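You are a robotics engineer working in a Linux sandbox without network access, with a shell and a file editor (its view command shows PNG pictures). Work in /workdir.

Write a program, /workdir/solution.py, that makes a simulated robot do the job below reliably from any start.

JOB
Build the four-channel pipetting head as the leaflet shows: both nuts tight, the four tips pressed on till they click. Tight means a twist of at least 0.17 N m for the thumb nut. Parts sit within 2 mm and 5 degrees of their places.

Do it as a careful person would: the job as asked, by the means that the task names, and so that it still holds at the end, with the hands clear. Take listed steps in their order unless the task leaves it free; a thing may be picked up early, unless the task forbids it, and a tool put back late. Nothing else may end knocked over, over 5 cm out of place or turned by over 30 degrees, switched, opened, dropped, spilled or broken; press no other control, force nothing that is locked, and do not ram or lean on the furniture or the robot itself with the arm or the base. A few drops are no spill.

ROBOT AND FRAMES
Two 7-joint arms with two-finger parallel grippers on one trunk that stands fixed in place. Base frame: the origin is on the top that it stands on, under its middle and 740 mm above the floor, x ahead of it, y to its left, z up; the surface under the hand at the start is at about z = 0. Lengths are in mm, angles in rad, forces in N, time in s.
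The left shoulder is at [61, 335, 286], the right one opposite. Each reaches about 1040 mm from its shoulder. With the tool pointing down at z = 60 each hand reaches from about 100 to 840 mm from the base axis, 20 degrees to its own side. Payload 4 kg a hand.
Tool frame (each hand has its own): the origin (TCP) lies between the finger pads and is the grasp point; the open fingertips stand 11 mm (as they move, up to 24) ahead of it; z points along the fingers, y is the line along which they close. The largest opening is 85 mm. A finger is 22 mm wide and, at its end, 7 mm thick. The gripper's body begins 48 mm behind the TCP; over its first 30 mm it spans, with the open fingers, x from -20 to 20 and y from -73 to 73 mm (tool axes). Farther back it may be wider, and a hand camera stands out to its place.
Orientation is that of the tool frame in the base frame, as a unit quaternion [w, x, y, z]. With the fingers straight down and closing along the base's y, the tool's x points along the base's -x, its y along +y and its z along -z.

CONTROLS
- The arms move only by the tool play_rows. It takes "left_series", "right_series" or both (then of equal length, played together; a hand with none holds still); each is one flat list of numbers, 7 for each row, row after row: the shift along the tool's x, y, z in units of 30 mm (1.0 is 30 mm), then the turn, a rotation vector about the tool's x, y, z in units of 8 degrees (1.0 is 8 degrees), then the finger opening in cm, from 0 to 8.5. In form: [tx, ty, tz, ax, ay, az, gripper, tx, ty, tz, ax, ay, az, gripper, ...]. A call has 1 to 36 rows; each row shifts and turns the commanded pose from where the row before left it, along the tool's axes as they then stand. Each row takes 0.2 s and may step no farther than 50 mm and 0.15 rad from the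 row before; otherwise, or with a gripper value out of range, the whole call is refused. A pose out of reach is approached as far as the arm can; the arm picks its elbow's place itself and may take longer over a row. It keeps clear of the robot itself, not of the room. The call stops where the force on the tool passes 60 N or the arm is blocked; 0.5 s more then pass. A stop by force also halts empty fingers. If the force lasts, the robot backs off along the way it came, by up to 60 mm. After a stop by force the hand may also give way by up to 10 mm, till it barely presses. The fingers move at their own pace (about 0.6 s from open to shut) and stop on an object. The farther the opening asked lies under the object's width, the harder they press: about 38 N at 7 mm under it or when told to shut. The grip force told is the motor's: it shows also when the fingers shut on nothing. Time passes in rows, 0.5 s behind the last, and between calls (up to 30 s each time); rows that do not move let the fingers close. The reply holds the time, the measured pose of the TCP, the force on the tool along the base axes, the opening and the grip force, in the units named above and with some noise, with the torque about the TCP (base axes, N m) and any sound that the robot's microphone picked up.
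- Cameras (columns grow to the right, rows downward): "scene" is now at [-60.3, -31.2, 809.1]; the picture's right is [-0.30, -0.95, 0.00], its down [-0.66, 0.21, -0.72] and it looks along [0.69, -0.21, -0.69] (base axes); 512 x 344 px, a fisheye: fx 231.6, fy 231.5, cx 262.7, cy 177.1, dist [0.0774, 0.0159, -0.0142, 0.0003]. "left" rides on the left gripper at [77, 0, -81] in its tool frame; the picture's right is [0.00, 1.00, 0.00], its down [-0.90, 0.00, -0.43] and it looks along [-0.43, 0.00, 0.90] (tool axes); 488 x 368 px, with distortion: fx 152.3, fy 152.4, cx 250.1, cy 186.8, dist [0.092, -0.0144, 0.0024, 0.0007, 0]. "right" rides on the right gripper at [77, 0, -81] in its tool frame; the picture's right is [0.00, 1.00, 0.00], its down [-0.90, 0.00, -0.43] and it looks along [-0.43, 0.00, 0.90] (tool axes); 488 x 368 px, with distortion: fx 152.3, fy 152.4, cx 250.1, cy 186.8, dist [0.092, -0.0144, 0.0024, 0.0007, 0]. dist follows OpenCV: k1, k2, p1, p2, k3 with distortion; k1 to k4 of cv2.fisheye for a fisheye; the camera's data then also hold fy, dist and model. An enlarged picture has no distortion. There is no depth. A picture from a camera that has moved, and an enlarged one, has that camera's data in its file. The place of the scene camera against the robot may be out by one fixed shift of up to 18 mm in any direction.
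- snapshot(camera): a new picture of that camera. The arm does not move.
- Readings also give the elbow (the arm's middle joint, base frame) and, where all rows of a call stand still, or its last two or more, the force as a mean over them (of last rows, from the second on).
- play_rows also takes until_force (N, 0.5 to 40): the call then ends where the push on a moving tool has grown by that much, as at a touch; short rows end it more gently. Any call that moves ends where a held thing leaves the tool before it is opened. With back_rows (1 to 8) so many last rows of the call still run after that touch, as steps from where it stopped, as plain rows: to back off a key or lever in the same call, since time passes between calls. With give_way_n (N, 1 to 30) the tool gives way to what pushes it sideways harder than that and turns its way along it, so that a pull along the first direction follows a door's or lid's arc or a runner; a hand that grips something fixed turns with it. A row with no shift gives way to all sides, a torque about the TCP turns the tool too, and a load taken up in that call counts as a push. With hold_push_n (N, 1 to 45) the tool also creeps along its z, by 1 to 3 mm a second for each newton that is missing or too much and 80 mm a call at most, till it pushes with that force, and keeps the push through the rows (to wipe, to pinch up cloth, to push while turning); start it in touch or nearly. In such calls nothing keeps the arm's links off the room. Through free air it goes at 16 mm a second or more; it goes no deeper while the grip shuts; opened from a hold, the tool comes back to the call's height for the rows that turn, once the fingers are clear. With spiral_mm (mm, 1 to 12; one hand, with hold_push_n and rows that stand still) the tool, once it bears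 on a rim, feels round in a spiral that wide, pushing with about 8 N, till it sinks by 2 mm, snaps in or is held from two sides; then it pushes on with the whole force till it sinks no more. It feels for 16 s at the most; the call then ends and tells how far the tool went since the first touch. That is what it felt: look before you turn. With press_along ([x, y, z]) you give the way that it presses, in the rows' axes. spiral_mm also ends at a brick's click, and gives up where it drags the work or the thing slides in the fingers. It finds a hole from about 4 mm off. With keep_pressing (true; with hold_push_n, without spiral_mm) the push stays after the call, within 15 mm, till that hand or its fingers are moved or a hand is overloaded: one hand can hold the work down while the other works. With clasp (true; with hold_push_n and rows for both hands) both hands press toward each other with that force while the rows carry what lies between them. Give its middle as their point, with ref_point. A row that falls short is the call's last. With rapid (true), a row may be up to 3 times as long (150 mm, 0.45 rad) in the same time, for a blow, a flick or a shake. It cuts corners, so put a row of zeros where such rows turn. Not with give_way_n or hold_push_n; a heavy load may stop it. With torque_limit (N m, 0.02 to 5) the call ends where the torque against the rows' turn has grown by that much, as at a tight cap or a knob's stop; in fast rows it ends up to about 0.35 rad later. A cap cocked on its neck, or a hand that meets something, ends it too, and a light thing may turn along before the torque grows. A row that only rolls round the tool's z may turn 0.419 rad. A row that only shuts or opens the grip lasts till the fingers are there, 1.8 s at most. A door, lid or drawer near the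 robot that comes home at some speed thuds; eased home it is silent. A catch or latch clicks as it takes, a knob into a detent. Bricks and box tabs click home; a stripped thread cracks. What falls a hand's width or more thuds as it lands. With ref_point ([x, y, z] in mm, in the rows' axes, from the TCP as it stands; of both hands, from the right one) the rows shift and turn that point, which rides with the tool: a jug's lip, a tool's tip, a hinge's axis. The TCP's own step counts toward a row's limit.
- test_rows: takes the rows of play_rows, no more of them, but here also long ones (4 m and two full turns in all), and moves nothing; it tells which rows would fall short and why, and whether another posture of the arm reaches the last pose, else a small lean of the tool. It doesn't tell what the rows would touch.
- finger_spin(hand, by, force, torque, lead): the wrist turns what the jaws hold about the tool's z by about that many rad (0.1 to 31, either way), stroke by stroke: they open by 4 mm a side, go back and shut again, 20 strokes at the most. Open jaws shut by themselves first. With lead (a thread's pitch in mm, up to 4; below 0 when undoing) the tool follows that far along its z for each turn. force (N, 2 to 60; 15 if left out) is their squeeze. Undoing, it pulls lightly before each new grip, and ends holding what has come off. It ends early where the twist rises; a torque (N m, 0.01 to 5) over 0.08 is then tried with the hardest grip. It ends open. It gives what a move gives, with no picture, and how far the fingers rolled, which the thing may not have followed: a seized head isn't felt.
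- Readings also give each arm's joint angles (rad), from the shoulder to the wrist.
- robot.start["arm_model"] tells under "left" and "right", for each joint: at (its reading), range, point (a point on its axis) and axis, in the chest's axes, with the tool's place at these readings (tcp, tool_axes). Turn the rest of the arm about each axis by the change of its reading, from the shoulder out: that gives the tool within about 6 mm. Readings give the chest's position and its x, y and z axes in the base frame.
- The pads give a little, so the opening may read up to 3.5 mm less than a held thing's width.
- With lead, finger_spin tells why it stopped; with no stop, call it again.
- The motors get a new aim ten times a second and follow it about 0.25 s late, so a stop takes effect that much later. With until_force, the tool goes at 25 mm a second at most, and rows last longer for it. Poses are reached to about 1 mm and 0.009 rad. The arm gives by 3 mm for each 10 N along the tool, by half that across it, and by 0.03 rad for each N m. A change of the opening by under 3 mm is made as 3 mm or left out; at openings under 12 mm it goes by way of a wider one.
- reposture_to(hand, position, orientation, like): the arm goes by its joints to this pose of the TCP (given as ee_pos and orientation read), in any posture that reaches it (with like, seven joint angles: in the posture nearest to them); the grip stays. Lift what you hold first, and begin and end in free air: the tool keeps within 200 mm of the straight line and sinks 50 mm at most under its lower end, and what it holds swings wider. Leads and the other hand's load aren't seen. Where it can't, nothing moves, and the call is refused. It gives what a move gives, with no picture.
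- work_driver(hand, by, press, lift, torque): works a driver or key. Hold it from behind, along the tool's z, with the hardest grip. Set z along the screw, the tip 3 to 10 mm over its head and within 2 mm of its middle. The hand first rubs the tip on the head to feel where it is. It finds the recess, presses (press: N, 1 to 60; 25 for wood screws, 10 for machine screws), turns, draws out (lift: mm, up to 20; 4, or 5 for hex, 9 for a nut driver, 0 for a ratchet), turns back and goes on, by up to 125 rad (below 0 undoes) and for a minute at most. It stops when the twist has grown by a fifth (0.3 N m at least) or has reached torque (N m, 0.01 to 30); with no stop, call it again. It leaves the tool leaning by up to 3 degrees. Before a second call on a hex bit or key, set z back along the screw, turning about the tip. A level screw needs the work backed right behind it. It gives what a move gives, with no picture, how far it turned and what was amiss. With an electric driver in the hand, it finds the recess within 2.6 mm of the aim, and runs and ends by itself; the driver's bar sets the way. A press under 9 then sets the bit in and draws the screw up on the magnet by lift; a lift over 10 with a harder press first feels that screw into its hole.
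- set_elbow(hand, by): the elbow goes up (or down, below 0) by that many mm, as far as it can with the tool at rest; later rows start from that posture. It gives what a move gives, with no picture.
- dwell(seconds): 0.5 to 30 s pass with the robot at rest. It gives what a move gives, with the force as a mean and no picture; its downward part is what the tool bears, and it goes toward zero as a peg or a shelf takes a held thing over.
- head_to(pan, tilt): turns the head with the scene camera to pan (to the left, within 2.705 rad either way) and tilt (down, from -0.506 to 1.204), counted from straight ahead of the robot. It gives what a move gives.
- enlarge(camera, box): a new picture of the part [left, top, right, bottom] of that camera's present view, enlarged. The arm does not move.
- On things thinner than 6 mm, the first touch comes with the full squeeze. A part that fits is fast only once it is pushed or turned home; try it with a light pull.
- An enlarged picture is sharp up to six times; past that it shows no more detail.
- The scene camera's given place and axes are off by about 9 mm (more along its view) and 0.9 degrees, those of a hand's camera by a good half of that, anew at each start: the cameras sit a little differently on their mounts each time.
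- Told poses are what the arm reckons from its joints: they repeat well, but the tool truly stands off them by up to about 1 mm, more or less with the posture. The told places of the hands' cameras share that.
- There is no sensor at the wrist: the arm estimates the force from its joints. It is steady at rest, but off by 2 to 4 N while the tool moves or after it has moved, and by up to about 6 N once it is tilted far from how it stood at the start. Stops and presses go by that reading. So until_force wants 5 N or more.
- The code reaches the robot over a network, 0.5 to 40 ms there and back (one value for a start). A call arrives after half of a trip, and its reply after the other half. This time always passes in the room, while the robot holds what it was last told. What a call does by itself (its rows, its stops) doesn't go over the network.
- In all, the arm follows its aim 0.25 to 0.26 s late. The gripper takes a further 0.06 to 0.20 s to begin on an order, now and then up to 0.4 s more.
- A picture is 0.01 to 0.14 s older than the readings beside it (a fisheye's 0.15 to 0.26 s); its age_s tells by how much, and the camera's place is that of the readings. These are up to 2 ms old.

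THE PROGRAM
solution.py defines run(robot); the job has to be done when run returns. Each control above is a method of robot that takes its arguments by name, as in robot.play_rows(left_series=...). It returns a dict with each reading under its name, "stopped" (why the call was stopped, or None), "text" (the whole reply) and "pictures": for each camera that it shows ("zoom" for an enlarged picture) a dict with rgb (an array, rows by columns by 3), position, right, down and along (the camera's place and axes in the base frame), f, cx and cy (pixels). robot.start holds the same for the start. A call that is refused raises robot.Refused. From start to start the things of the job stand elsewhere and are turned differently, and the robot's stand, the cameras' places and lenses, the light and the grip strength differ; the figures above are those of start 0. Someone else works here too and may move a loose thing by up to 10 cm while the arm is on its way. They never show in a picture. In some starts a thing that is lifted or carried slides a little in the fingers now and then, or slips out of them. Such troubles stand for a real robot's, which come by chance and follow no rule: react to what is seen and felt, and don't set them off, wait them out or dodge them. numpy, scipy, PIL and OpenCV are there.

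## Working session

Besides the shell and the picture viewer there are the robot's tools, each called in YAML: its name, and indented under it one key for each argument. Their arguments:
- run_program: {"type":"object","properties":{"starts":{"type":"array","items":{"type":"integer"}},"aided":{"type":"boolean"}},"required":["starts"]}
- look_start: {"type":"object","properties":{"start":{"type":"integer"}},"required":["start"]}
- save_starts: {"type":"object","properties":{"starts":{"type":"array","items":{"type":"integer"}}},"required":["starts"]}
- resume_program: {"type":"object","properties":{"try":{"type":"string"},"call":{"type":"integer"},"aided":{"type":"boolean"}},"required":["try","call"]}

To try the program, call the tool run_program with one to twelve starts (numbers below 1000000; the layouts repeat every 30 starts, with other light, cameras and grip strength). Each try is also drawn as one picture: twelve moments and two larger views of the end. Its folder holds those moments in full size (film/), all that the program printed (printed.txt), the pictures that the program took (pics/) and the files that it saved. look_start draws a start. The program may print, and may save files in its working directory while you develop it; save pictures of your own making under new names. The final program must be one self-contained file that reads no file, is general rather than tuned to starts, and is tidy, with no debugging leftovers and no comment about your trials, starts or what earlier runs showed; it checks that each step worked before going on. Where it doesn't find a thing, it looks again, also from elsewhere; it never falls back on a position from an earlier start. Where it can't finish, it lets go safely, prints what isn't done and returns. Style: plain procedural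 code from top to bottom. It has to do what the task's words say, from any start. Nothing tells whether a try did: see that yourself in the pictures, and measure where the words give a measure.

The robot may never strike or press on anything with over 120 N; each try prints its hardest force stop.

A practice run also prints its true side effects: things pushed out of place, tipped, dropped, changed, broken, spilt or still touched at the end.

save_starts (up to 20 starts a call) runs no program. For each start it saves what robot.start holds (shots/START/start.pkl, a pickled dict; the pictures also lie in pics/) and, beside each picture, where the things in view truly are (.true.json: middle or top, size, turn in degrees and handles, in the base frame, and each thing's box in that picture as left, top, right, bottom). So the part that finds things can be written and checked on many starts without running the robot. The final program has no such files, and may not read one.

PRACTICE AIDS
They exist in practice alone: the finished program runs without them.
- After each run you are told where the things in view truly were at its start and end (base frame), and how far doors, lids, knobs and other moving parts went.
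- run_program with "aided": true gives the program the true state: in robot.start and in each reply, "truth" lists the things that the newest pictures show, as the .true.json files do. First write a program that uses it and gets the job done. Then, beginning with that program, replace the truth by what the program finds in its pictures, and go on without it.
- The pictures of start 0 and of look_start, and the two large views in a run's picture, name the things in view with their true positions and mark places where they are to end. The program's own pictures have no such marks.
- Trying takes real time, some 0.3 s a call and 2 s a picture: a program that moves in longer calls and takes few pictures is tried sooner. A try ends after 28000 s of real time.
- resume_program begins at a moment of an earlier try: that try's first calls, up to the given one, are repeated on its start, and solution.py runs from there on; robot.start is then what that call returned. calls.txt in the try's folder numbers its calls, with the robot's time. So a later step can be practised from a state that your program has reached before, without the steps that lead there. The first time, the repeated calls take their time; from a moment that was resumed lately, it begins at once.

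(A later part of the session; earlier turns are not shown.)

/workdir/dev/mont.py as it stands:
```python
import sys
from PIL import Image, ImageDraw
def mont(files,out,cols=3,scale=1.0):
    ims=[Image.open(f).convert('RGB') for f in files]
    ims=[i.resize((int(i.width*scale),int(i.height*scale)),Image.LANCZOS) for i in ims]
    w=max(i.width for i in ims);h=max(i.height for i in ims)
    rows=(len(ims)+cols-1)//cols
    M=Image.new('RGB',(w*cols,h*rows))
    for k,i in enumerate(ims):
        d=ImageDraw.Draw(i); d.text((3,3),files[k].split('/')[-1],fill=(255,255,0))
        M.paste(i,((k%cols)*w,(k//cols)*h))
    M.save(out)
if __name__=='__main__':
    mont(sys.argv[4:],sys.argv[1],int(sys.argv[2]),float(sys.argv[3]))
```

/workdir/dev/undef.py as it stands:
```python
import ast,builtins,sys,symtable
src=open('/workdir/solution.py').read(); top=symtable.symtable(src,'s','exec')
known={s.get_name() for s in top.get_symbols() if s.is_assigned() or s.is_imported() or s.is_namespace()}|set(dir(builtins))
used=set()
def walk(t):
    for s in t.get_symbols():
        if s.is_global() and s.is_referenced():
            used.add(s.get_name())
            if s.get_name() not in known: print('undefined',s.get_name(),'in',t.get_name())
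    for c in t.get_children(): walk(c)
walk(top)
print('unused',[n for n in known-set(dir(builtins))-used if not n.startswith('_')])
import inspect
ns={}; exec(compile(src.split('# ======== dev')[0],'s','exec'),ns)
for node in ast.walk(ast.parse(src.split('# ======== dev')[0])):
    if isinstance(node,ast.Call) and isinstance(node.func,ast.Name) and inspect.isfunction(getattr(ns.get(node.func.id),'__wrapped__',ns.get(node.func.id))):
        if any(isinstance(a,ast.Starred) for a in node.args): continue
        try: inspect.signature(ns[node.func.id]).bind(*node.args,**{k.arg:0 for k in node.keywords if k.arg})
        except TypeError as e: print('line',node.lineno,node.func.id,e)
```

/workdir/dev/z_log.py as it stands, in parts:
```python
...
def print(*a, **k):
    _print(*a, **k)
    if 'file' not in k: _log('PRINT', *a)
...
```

run_program:
  starts: [25,26,27,28,29,183,185,188]

```text
start 25: the program ran to its end; ended at 1491 s after 785 calls; force stops 0; side effects: none; picture: runs/036_start25/film.png
truly, at the start (base frame, mm): piston middle [245.0, 258.0, 46.0], turned 90.0 degrees; cylinder middle [201.0, -421.0, 32.0], turned 41.0 degrees; piston middle [245.0, 216.0, 46.0], turned 90.0 degrees; seal ring middle [366.0, 55.0, 5.0], turned 177.0 degrees; cylinder middle [308.0, 13.0, 32.0], turned -52.0 degrees; piston middle [245.0, 174.0, 46.0], turned 90.0 degrees; piston middle [245.0, 132.0, 46.0], turned 90.0 degrees; seal ring middle [132.0, -78.0, 5.0], turned 171.0 degrees; cylinder middle [153.0, -204.0, 8.0], turned 60.0 degrees; guide plate middle [384.0, 173.0, 18.0], turned -64.0 degrees; clamp plate middle [438.0, 199.0, 18.0], turned -64.0 degrees; pipette tip middle [266.0, -207.0, 54.0], turned 92.0 degrees;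 pipette tip middle [268.0, -249.0, 54.0], turned 92.0 degrees; pipette tip middle [269.0, -290.0, 54.0], turned 92.0 degrees; pipette tip middle [271.0, -332.0, 54.0], turned 92.0 degrees; thumb nut middle [79.0, 254.0, 7.0], turned -85.0 degrees
truly, at the end (base frame, mm): piston middle [230.0, -58.0, 62.0], turned 90.0 degrees; seal ring middle [230.0, -85.0, 75.0], turned -175.0 degrees; cylinder middle [230.0, -59.0, 111.0], turned 30.0 degrees; piston middle [230.0, -31.0, 62.0], turned 67.0 degrees; seal ring middle [230.0, -4.0, 75.0], turned 177.0 degrees; cylinder middle [230.0, -5.0, 111.0], turned 16.0 degrees; piston middle [230.0, -4.0, 62.0], turned 89.0 degrees; seal ring middle [230.0, -58.0, 75.0], turned 179.0 degrees; cylinder middle [230.0, -32.0, 111.0], turned -6.0 degrees; piston middle [230.0, -85.0, 62.0], turned 90.0 degrees; seal ring middle [230.0, -31.0, 75.0], turned 137.0 degrees; cylinder middle [230.0, -86.0, 111.0], turned -155.0 degrees; guide plate middle [230.0, -45.0, 66.0], turned -90.0 degrees; clamp plate middle [230.0, -45.0, 124.0], turned -90.0 degrees; pipette tip middle [230.0, -86.0, 170.0], turned 90.0 degrees; pipette tip middle [230.0, -32.0, 170.0], turned 90.0 degrees
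The pipetting head is built.

start 26: the program ran to its end; ended at 1362 s after 705 calls; force stops 0; side effects: none; picture: runs/036_start26/film.png
truly, at the start (base frame, mm): piston middle [350.0, 252.0, 46.0], turned 92.0 degrees; seal ring middle [206.0, 172.0, 5.0], turned 137.0 degrees; cylinder middle [252.0, -41.0, 8.0], turned -101.0 degrees; piston middle [352.0, 210.0, 46.0], turned 92.0 degrees; seal ring middle [222.0, 60.0, 5.0], turned -47.0 degrees; cylinder middle [183.0, -188.0, 32.0], turned 150.0 degrees; piston middle [353.0, 168.0, 46.0], turned 92.0 degrees; seal ring middle [416.0, 0.0, 5.0], turned -95.0 degrees; cylinder middle [444.0, -154.0, 32.0], turned 31.0 degrees; piston middle [355.0, 126.0, 46.0], turned 92.0 degrees; seal ring middle [411.0, -50.0, 5.0], turned 83.0 degrees; cylinder middle [238.0, -19.0, 32.0], turned 121.0 degrees; guide plate middle [501.0, 198.0, 18.0], turned -115.0 degrees; clamp plate middle [555.0, 172.0, 18.0], turned -115.0 degrees; pipette tip middle [357.0, -246.0, 54.0], turned 60.0 degrees; pipette tip middle [336.0, -282.0, 54.0], turned 60.0 degrees
truly, at the end (base frame, mm): piston middle [330.0, -58.0, 62.0], turned 90.0 degrees; seal ring middle [330.0, -58.0, 75.0], turned -166.0 degrees; cylinder middle [330.0, -85.0, 111.0], turned 26.0 degrees; piston middle [330.0, -4.0, 62.0], turned 88.0 degrees; seal ring middle [330.0, -85.0, 75.0], turned 162.0 degrees; cylinder middle [330.0, -59.0, 111.0], turned 70.0 degrees; piston middle [330.0, -31.0, 62.0], turned 76.0 degrees; seal ring middle [330.0, -4.0, 75.0], turned -129.0 degrees; cylinder middle [330.0, -32.0, 111.0], turned 26.0 degrees; piston middle [330.0, -85.0, 62.0], turned 90.0 degrees; seal ring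 middle [330.0, -31.0, 75.0], turned 26.0 degrees; cylinder middle [330.0, -4.0, 111.0], turned 96.0 degrees; guide plate middle [330.0, -45.0, 66.0], turned -90.0 degrees; clamp plate middle [330.0, -45.0, 124.0], turned -90.0 degrees; pipette tip middle [330.0, -32.0, 170.0], turned -79.0 degrees; pipette tip middle [330.0, -4.0, 170.0], turned 89.0 degrees
Trying again: the right hand did not get to [330. -58. 179.] (stopped in row 11 (right hand): the held thing left the tool; the commanded pose is now the measured one).
The pipetting head is built.

start 27: the program ran to its end; ended at 1321 s after 650 calls; force stops 0; side effects: none; picture: runs/036_start27/film.png
truly, at the start (base frame, mm): piston middle [347.0, 261.0, 46.0], turned 92.0 degrees; seal ring middle [170.0, 191.0, 5.0], turned 95.0 degrees; cylinder middle [236.0, -381.0, 8.0], turned -180.0 degrees; piston middle [348.0, 219.0, 46.0], turned 92.0 degrees; seal ring middle [394.0, 323.0, 5.0], turned 71.0 degrees; cylinder middle [422.0, -328.0, 32.0], turned -144.0 degrees; piston middle [349.0, 177.0, 46.0], turned 92.0 degrees; seal ring middle [205.0, -1.0, 5.0], turned 172.0 degrees; cylinder middle [496.0, -171.0, 32.0], turned -59.0 degrees; piston middle [351.0, 135.0, 46.0], turned 92.0 degrees; seal ring middle [188.0, 158.0, 5.0], turned -167.0 degrees; cylinder middle [196.0, -167.0, 44.0], turned 74.0 degrees; guide plate middle [482.0, 204.0, 18.0], turned -74.0 degrees; clamp plate middle [540.0, 221.0, 18.0], turned -74.0 degrees; pipette tip middle [240.0, -195.0, 54.0], turned 83.0 degrees; pipette tip middle [235.0, -237.0, 54.0], turned 83.0 degrees
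truly, at the end (base frame, mm): piston middle [330.0, -59.0, 62.0], turned 90.0 degrees; seal ring middle [330.0, -59.0, 75.0], turned 72.0 degrees; cylinder middle [330.0, -86.0, 111.0], turned -1.0 degrees; piston middle [330.0, -5.0, 62.0], turned 90.0 degrees; seal ring middle [330.0, -5.0, 75.0], turned 70.0 degrees; cylinder middle [330.0, -59.0, 111.0], turned -144.0 degrees; piston middle [330.0, -32.0, 62.0], turned 79.0 degrees; seal ring middle [330.0, -32.0, 75.0], turned 172.0 degrees; cylinder middle [330.0, -32.0, 111.0], turned -15.0 degrees; piston middle [330.0, -85.0, 62.0], turned 91.0 degrees; seal ring middle [330.0, -86.0, 75.0], turned -168.0 degrees; cylinder middle [330.0, -5.0, 111.0], turned 6.0 degrees; guide plate middle [330.0, -45.0, 66.0], turned -90.0 degrees; clamp plate middle [330.0, -45.0, 124.0], turned -90.0 degrees; pipette tip middle [330.0, -5.0, 169.0], turned 91.0 degrees; pipette tip middle [330.0, -32.0, 170.0], turned 79.0 degrees
The pipetting head is built.

start 28: the program ran to its end; ended at 1280 s after 671 calls; force stops 0; side effects: none; picture: runs/036_start28/film.png
truly, at the start (base frame, mm): piston middle [348.0, 217.0, 46.0], turned 53.0 degrees; seal ring middle [303.0, 370.0, 5.0], turned 144.0 degrees; cylinder middle [215.0, -44.0, 32.0], turned -176.0 degrees; piston middle [322.0, 184.0, 46.0], turned 53.0 degrees; seal ring middle [469.0, -34.0, 5.0], turned 127.0 degrees; cylinder middle [202.0, -110.0, 32.0], turned -151.0 degrees; piston middle [297.0, 150.0, 46.0], turned 53.0 degrees; seal ring middle [451.0, 98.0, 5.0], turned 61.0 degrees; cylinder middle [396.0, -85.0, 32.0], turned 54.0 degrees; piston middle [271.0, 117.0, 46.0], turned 53.0 degrees; seal ring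 middle [458.0, 29.0, 5.0], turned -32.0 degrees; cylinder middle [221.0, -204.0, 32.0], turned 0.0 degrees; guide plate middle [452.0, 245.0, 18.0], turned -104.0 degrees; clamp plate middle [511.0, 231.0, 18.0], turned -104.0 degrees; pipette tip middle [225.0, -250.0, 54.0], turned 125.0 degrees; pipette tip middle [249.0, -284.0, 54.0], turned 125.0 degrees
truly, at the end (base frame, mm): piston middle [330.0, -4.0, 62.0], turned -56.0 degrees; seal ring middle [330.0, -58.0, 75.0], turned 65.0 degrees; cylinder middle [330.0, -32.0, 111.0], turned 139.0 degrees; piston middle [330.0, -31.0, 62.0], turned 45.0 degrees; seal ring middle [330.0, -4.0, 75.0], turned 126.0 degrees; cylinder middle [330.0, -86.0, 111.0], turned -151.0 degrees; piston middle [330.0, -59.0, 62.0], turned 56.0 degrees; seal ring middle [330.0, -85.0, 75.0], turned 123.0 degrees; cylinder middle [330.0, -4.0, 111.0], turned 134.0 degrees; piston middle [330.0, -85.0, 62.0], turned 57.0 degrees; seal ring middle [330.0, -31.0, 75.0], turned -32.0 degrees; cylinder middle [329.0, -59.0, 111.0], turned -12.0 degrees; guide plate middle [330.0, -45.0, 66.0], turned -90.0 degrees; clamp plate middle [330.0, -45.0, 124.0], turned -90.0 degrees; pipette tip middle [331.0, -32.0, 170.0], turned 100.0 degrees; pipette tip middle [330.0, -59.0, 170.0], turned 101.0 degrees
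Trying again: the left hand did not get to [329. -85. 180.] (stopped in row 10 (left hand): the held thing left the tool; the commanded pose is now the measured one).
Trying again: the right hand did not get to [ 331. -121.  179.] (stopped in row 14 (right hand): the held thing left the tool; the commanded pose is now the measured one).
The pipetting head is built.

start 29: the program ran to its end; ended at 1207 s after 608 calls; force stops 0; side effects: none; picture: runs/036_start29/film.png
truly, at the start (base frame, mm): piston middle [292.0, 307.0, 46.0], turned 91.0 degrees; seal ring middle [197.0, 70.0, 5.0], turned 143.0 degrees; cylinder middle [353.0, 32.0, 32.0], turned -178.0 degrees; piston middle [292.0, 265.0, 46.0], turned 91.0 degrees; seal ring middle [194.0, 123.0, 5.0], turned 106.0 degrees; cylinder middle [417.0, -138.0, 32.0], turned 53.0 degrees; piston middle [293.0, 223.0, 46.0], turned 91.0 degrees; seal ring middle [348.0, 131.0, 5.0], turned 138.0 degrees; cylinder middle [154.0, -294.0, 32.0], turned 141.0 degrees; piston middle [293.0, 181.0, 46.0], turned 91.0 degrees; seal ring middle [352.0, 269.0, 5.0], turned 13.0 degrees; cylinder middle [450.0, -31.0, 32.0], turned 36.0 degrees; guide plate middle [417.0, 217.0, 18.0], turned -76.0 degrees; clamp plate middle [476.0, 231.0, 18.0], turned -76.0 degrees; pipette tip middle [297.0, -178.0, 54.0], turned 97.0 degrees; pipette tip middle [302.0, -220.0, 54.0], turned 97.0 degrees
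truly, at the end (base frame, mm): piston middle [280.0, -35.0, 62.0], turned 90.0 degrees; seal ring middle [280.0, 45.0, 75.0], turned 178.0 degrees; cylinder middle [281.0, 45.0, 111.0], turned -122.0 degrees; piston middle [280.0, 46.0, 62.0], turned 90.0 degrees; seal ring middle [280.0, -9.0, 75.0], turned 105.0 degrees; cylinder middle [280.0, 18.0, 111.0], turned 53.0 degrees; piston middle [280.0, 19.0, 62.0], turned 101.0 degrees; seal ring middle [280.0, 18.0, 75.0], turned -178.0 degrees; cylinder middle [280.0, -36.0, 111.0], turned 40.0 degrees; piston middle [280.0, -8.0, 62.0], turned 90.0 degrees; seal ring middle [280.0, -35.0, 75.0], turned -65.0 degrees; cylinder middle [280.0, -9.0, 111.0], turned 37.0 degrees; guide plate middle [280.0, 5.0, 66.0], turned -90.0 degrees; clamp plate middle [280.0, 5.0, 124.0], turned -90.0 degrees; pipette tip middle [280.0, -9.0, 170.0], turned 90.0 degrees; pipette tip middle [280.0, -36.0, 170.0], turned 91.0 degrees
Trying again: the seal ring is not where it was.
The pipetting head is built.

start 183: the program ran to its end; ended at 1346 s after 680 calls; force stops 0; side effects: none; picture: runs/036_start183/film.png
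truly, at the start (base frame, mm): piston middle [364.0, 297.0, 46.0], turned 88.0 degrees; seal ring middle [266.0, 59.0, 5.0], turned 7.0 degrees; cylinder middle [184.0, -14.0, 32.0], turned -49.0 degrees; piston middle [362.0, 255.0, 46.0], turned 88.0 degrees; cylinder middle [269.0, -91.0, 32.0], turned -100.0 degrees; piston middle [361.0, 213.0, 46.0], turned 88.0 degrees; seal ring middle [614.0, 128.0, 5.0], turned 130.0 degrees; cylinder middle [294.0, -29.0, 40.0], turned -59.0 degrees; piston middle [360.0, 171.0, 46.0], turned 88.0 degrees; seal ring middle [404.0, 3.0, 5.0], turned -66.0 degrees; cylinder middle [504.0, -184.0, 32.0], turned -99.0 degrees; guide plate middle [430.0, 195.0, 18.0], turned -90.0 degrees; clamp plate middle [490.0, 195.0, 18.0], turned -90.0 degrees; pipette tip middle [292.0, -268.0, 54.0], turned 64.0 degrees; pipette tip middle [274.0, -306.0, 54.0], turned 64.0 degrees; pipette tip middle [256.0, -344.0, 54.0], turned 64.0 degrees
truly, at the end (base frame, mm): piston middle [330.0, -85.0, 62.0], turned 90.0 degrees; seal ring middle [330.0, -85.0, 75.0], turned 18.0 degrees; cylinder middle [330.0, -58.0, 111.0], turned -49.0 degrees; piston middle [330.0, -4.0, 62.0], turned 67.0 degrees; seal ring middle [330.0, -59.0, 75.0], turned 160.0 degrees; cylinder middle [330.0, -85.0, 111.0], turned 31.0 degrees; piston middle [330.0, -59.0, 62.0], turned 90.0 degrees; seal ring middle [330.0, -5.0, 75.0], turned 164.0 degrees; cylinder middle [330.0, -5.0, 111.0], turned 31.0 degrees; piston middle [330.0, -31.0, 62.0], turned -57.0 degrees; seal ring middle [330.0, -31.0, 75.0], turned -134.0 degrees; cylinder middle [330.0, -31.0, 111.0], turned -53.0 degrees; guide plate middle [330.0, -45.0, 66.0], turned -90.0 degrees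; clamp plate middle [330.0, -45.0, 124.0], turned -90.0 degrees; pipette tip middle [330.0, -86.0, 170.0], turned 47.0 degrees; pipette tip middle [331.0, -5.0, 170.0], turned -83.0 degrees
Trying again: the fingers did not get round the seal ring.
Trying again: the left hand did not get to [331. -32. 196.] (stopped in row 10 (left hand): the held thing left the tool; the commanded pose is now the measured one).
The pipetting head is built.

start 185: the program ran to its end; ended at 1244 s after 598 calls; force stops 0; side effects: none; picture: runs/036_start185/film.png
truly, at the start (base frame, mm): piston middle [292.0, 284.0, 46.0], turned 61.0 degrees; seal ring middle [234.0, 63.0, 5.0], turned 3.0 degrees; cylinder middle [426.0, -225.0, 32.0], turned 2.0 degrees; piston middle [271.0, 247.0, 46.0], turned 61.0 degrees; seal ring middle [382.0, 210.0, 5.0], turned -60.0 degrees; cylinder middle [254.0, -225.0, 32.0], turned -157.0 degrees; piston middle [251.0, 210.0, 46.0], turned 61.0 degrees; seal ring middle [368.0, 486.0, 5.0], turned -171.0 degrees; cylinder middle [456.0, -175.0, 32.0], turned 90.0 degrees; piston middle [231.0, 173.0, 46.0], turned 61.0 degrees; seal ring middle [495.0, 130.0, 5.0], turned -17.0 degrees; cylinder middle [361.0, 39.0, 40.0], turned -108.0 degrees; guide plate middle [487.0, 311.0, 18.0], turned -104.0 degrees; clamp plate middle [545.0, 296.0, 18.0], turned -104.0 degrees; pipette tip middle [401.0, -146.0, 54.0], turned 81.0 degrees; pipette tip middle [394.0, -188.0, 54.0], turned 81.0 degrees
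truly, at the end (base frame, mm): piston middle [330.0, 96.0, 62.0], turned 90.0 degrees; seal ring middle [330.0, 15.0, 75.0], turned 4.0 degrees; cylinder middle [330.0, 69.0, 111.0], turned 103.0 degrees; piston middle [330.0, 69.0, 62.0], turned 79.0 degrees; seal ring middle [330.0, 42.0, 75.0], turned -16.0 degrees; cylinder middle [330.0, 41.0, 111.0], turned 135.0 degrees; piston middle [330.0, 15.0, 62.0], turned 56.0 degrees; seal ring middle [330.0, 96.0, 75.0], turned 178.0 degrees; cylinder middle [330.0, 96.0, 111.0], turned 169.0 degrees; piston middle [330.0, 42.0, 62.0], turned 67.0 degrees; seal ring middle [330.0, 69.0, 75.0], turned -17.0 degrees; cylinder middle [330.0, 15.0, 111.0], turned 171.0 degrees; guide plate middle [330.0, 55.0, 66.0], turned 90.0 degrees; clamp plate middle [330.0, 55.0, 124.0], turned -90.0 degrees; pipette tip middle [330.0, 41.0, 170.0], turned 90.0 degrees; pipette tip middle [331.0, 96.0, 170.0], turned 90.0 degrees
The pipetting head is built.

start 188: the program ran to its end; ended at 1230 s after 604 calls; force stops 0; side effects: none; picture: runs/036_start188/film.png
truly, at the start (base frame, mm): piston middle [258.0, 300.0, 46.0], turned 96.0 degrees; seal ring middle [145.0, 176.0, 5.0], turned 153.0 degrees; cylinder middle [336.0, 44.0, 32.0], turned 1.0 degrees; piston middle [262.0, 258.0, 46.0], turned 96.0 degrees; seal ring middle [407.0, 49.0, 5.0], turned -115.0 degrees; cylinder middle [173.0, -92.0, 32.0], turned -85.0 degrees; piston middle [266.0, 216.0, 46.0], turned 96.0 degrees; seal ring middle [250.0, 23.0, 13.0], turned 101.0 degrees; cylinder middle [200.0, -10.0, 32.0], turned -32.0 degrees; piston middle [270.0, 174.0, 46.0], turned 96.0 degrees; seal ring middle [338.0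, 338.0, 5.0], turned -127.0 degrees; cylinder middle [219.0, -357.0, 32.0], turned -166.0 degrees; guide plate middle [402.0, 276.0, 18.0], turned -108.0 degrees; clamp plate middle [459.0, 257.0, 18.0], turned -108.0 degrees; pipette tip middle [223.0, -170.0, 54.0], turned 83.0 degrees; pipette tip middle [218.0, -212.0, 54.0], turned 83.0 degrees
truly, at the end (base frame, mm): piston middle [280.0, -36.0, 62.0], turned 101.0 degrees; seal ring middle [280.0, -9.0, 75.0], turned -152.0 degrees; cylinder middle [280.0, 45.0, 111.0], turned 92.0 degrees; piston middle [280.0, 19.0, 62.0], turned 89.0 degrees; seal ring middle [280.0, 19.0, 75.0], turned -138.0 degrees; cylinder middle [280.0, -9.0, 111.0], turned -153.0 degrees; piston middle [280.0, 46.0, 62.0], turned 101.0 degrees; seal ring middle [280.0, -36.0, 75.0], turned 11.0 degrees; cylinder middle [280.0, 19.0, 111.0], turned -102.0 degrees; piston middle [280.0, -9.0, 62.0], turned 101.0 degrees; seal ring middle [280.0, 46.0, 75.0], turned -161.0 degrees; cylinder middle [280.0, -36.0, 111.0], turned -165.0 degrees; guide plate middle [280.0, 5.0, 66.0], turned 90.0 degrees; clamp plate middle [280.0, 5.0, 123.0], turned -90.0 degrees; pipette tip middle [280.0, 45.0, 170.0], turned 90.0 degrees; pipette tip middle [280.0, 19.0, 170.0], turned 90.0 degrees
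The pipetting head is built.
```

```bash
cd /workdir; ls runs/036_start25 runs/036_start25/film; python3 -c "
from PIL import Image
print(Image.open('runs/036_start25/film.png').size)"; tail -5 runs/036_start25/printed.txt
```

```text
runs/036_start25:
calls.txt
film
film.png
pics
printed.txt
solution.py

runs/036_start25/film:
00_0s.png
01_48s.png
02_91s.png
03_156s.png
04_231s.png
05_343s.png
06_430s.png
07_593s.png
08_811s.png
09_1089s.png
10_1280s.png
11_1491s.png
(1280, 1000)
The pipetting head is built.
```

View /workdir/runs/036_start25/film.png

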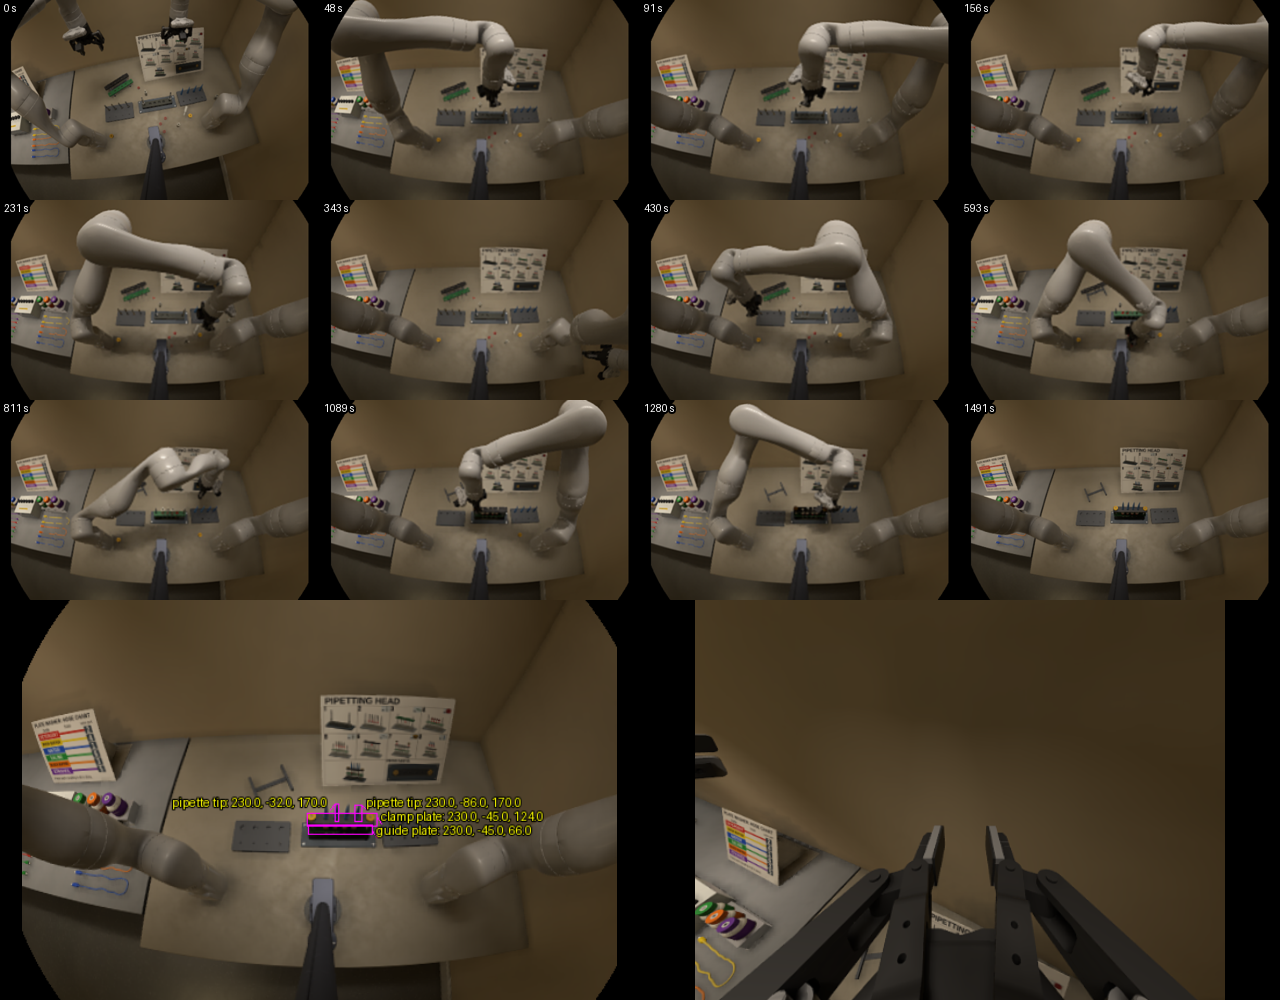

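```bash
cd /workdir && ls runs/036_start25/pics | tail -6; F=""; for s in 25 26 27 28 29 183 185 188; do for f in $(ls runs/036_start$s/pics/*.png | sort -V | tail -2); do cp $f /tmp/s${s}_$(basename $f); F="$F /tmp/s${s}_$(basename $f)"; done; done; python3 dev/mont.py /tmp/m1.jpg 4 0.9 $F; for s in 25 26 27 28 29 183 185 188; do echo $s $(grep -c finger_spin runs/036_start$s/calls.txt) $(grep -c reposture runs/036_start$s/calls.txt); done
```

```text
830_zoom.json
830_zoom.png
833_zoom.json
833_zoom.png
836_zoom.json
836_zoom.png
25 8 14
26 8 11
27 8 11
28 8 9
29 8 9
183 8 12
185 8 10
188 8 8
```

View /tmp/m1.jpg

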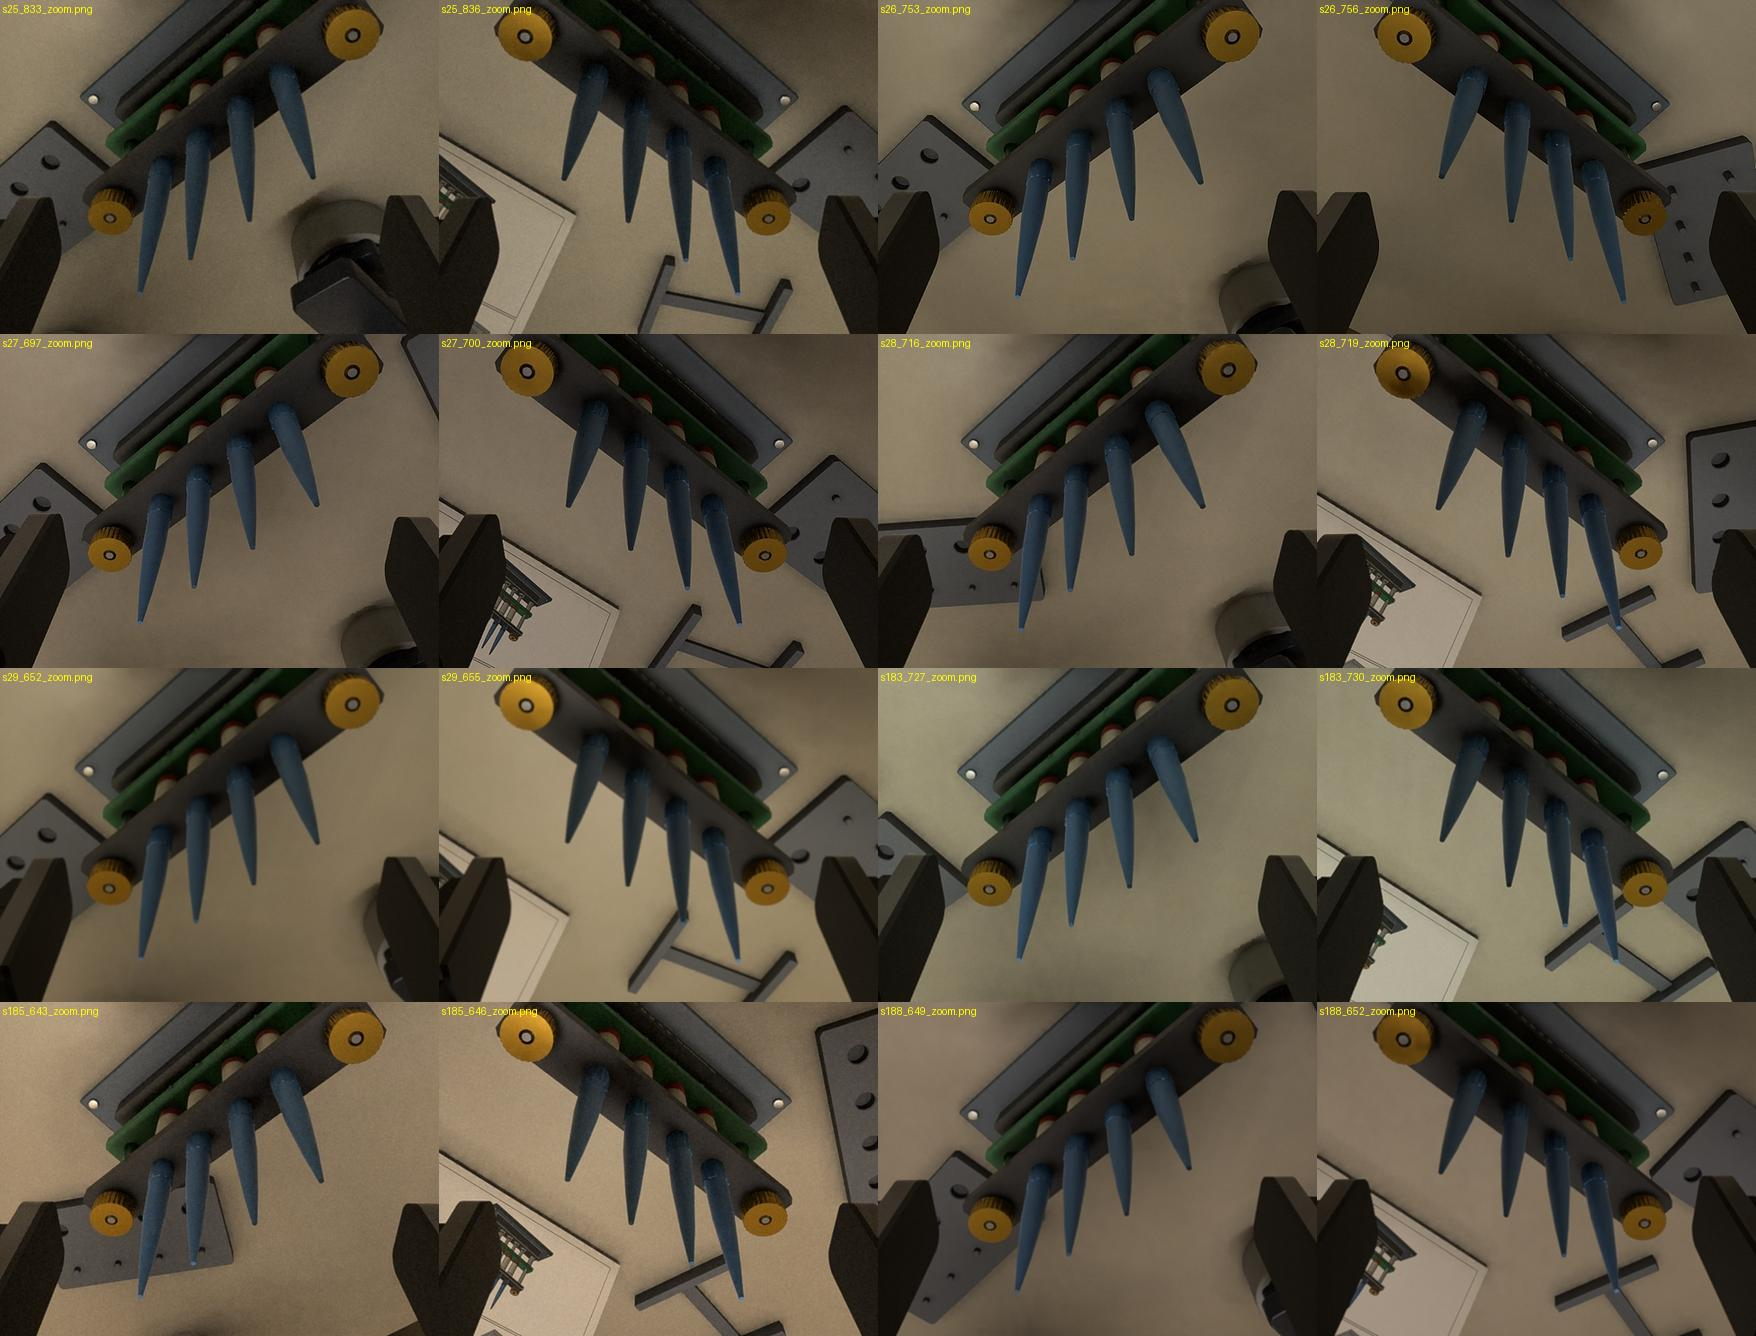

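```bash
cd /workdir && md5sum solution.py old/solution_036.py && wc -l solution.py && python3 dev/undef.py && ls
```

```text
9341660af5983877da60c21f79d0d34a  solution.py
9341660af5983877da60c21f79d0d34a  old/solution_036.py
1918 solution.py
unused ['run']
dbg
dev
log.txt
old
pics
runs
shots
solution.py
src
start0
```

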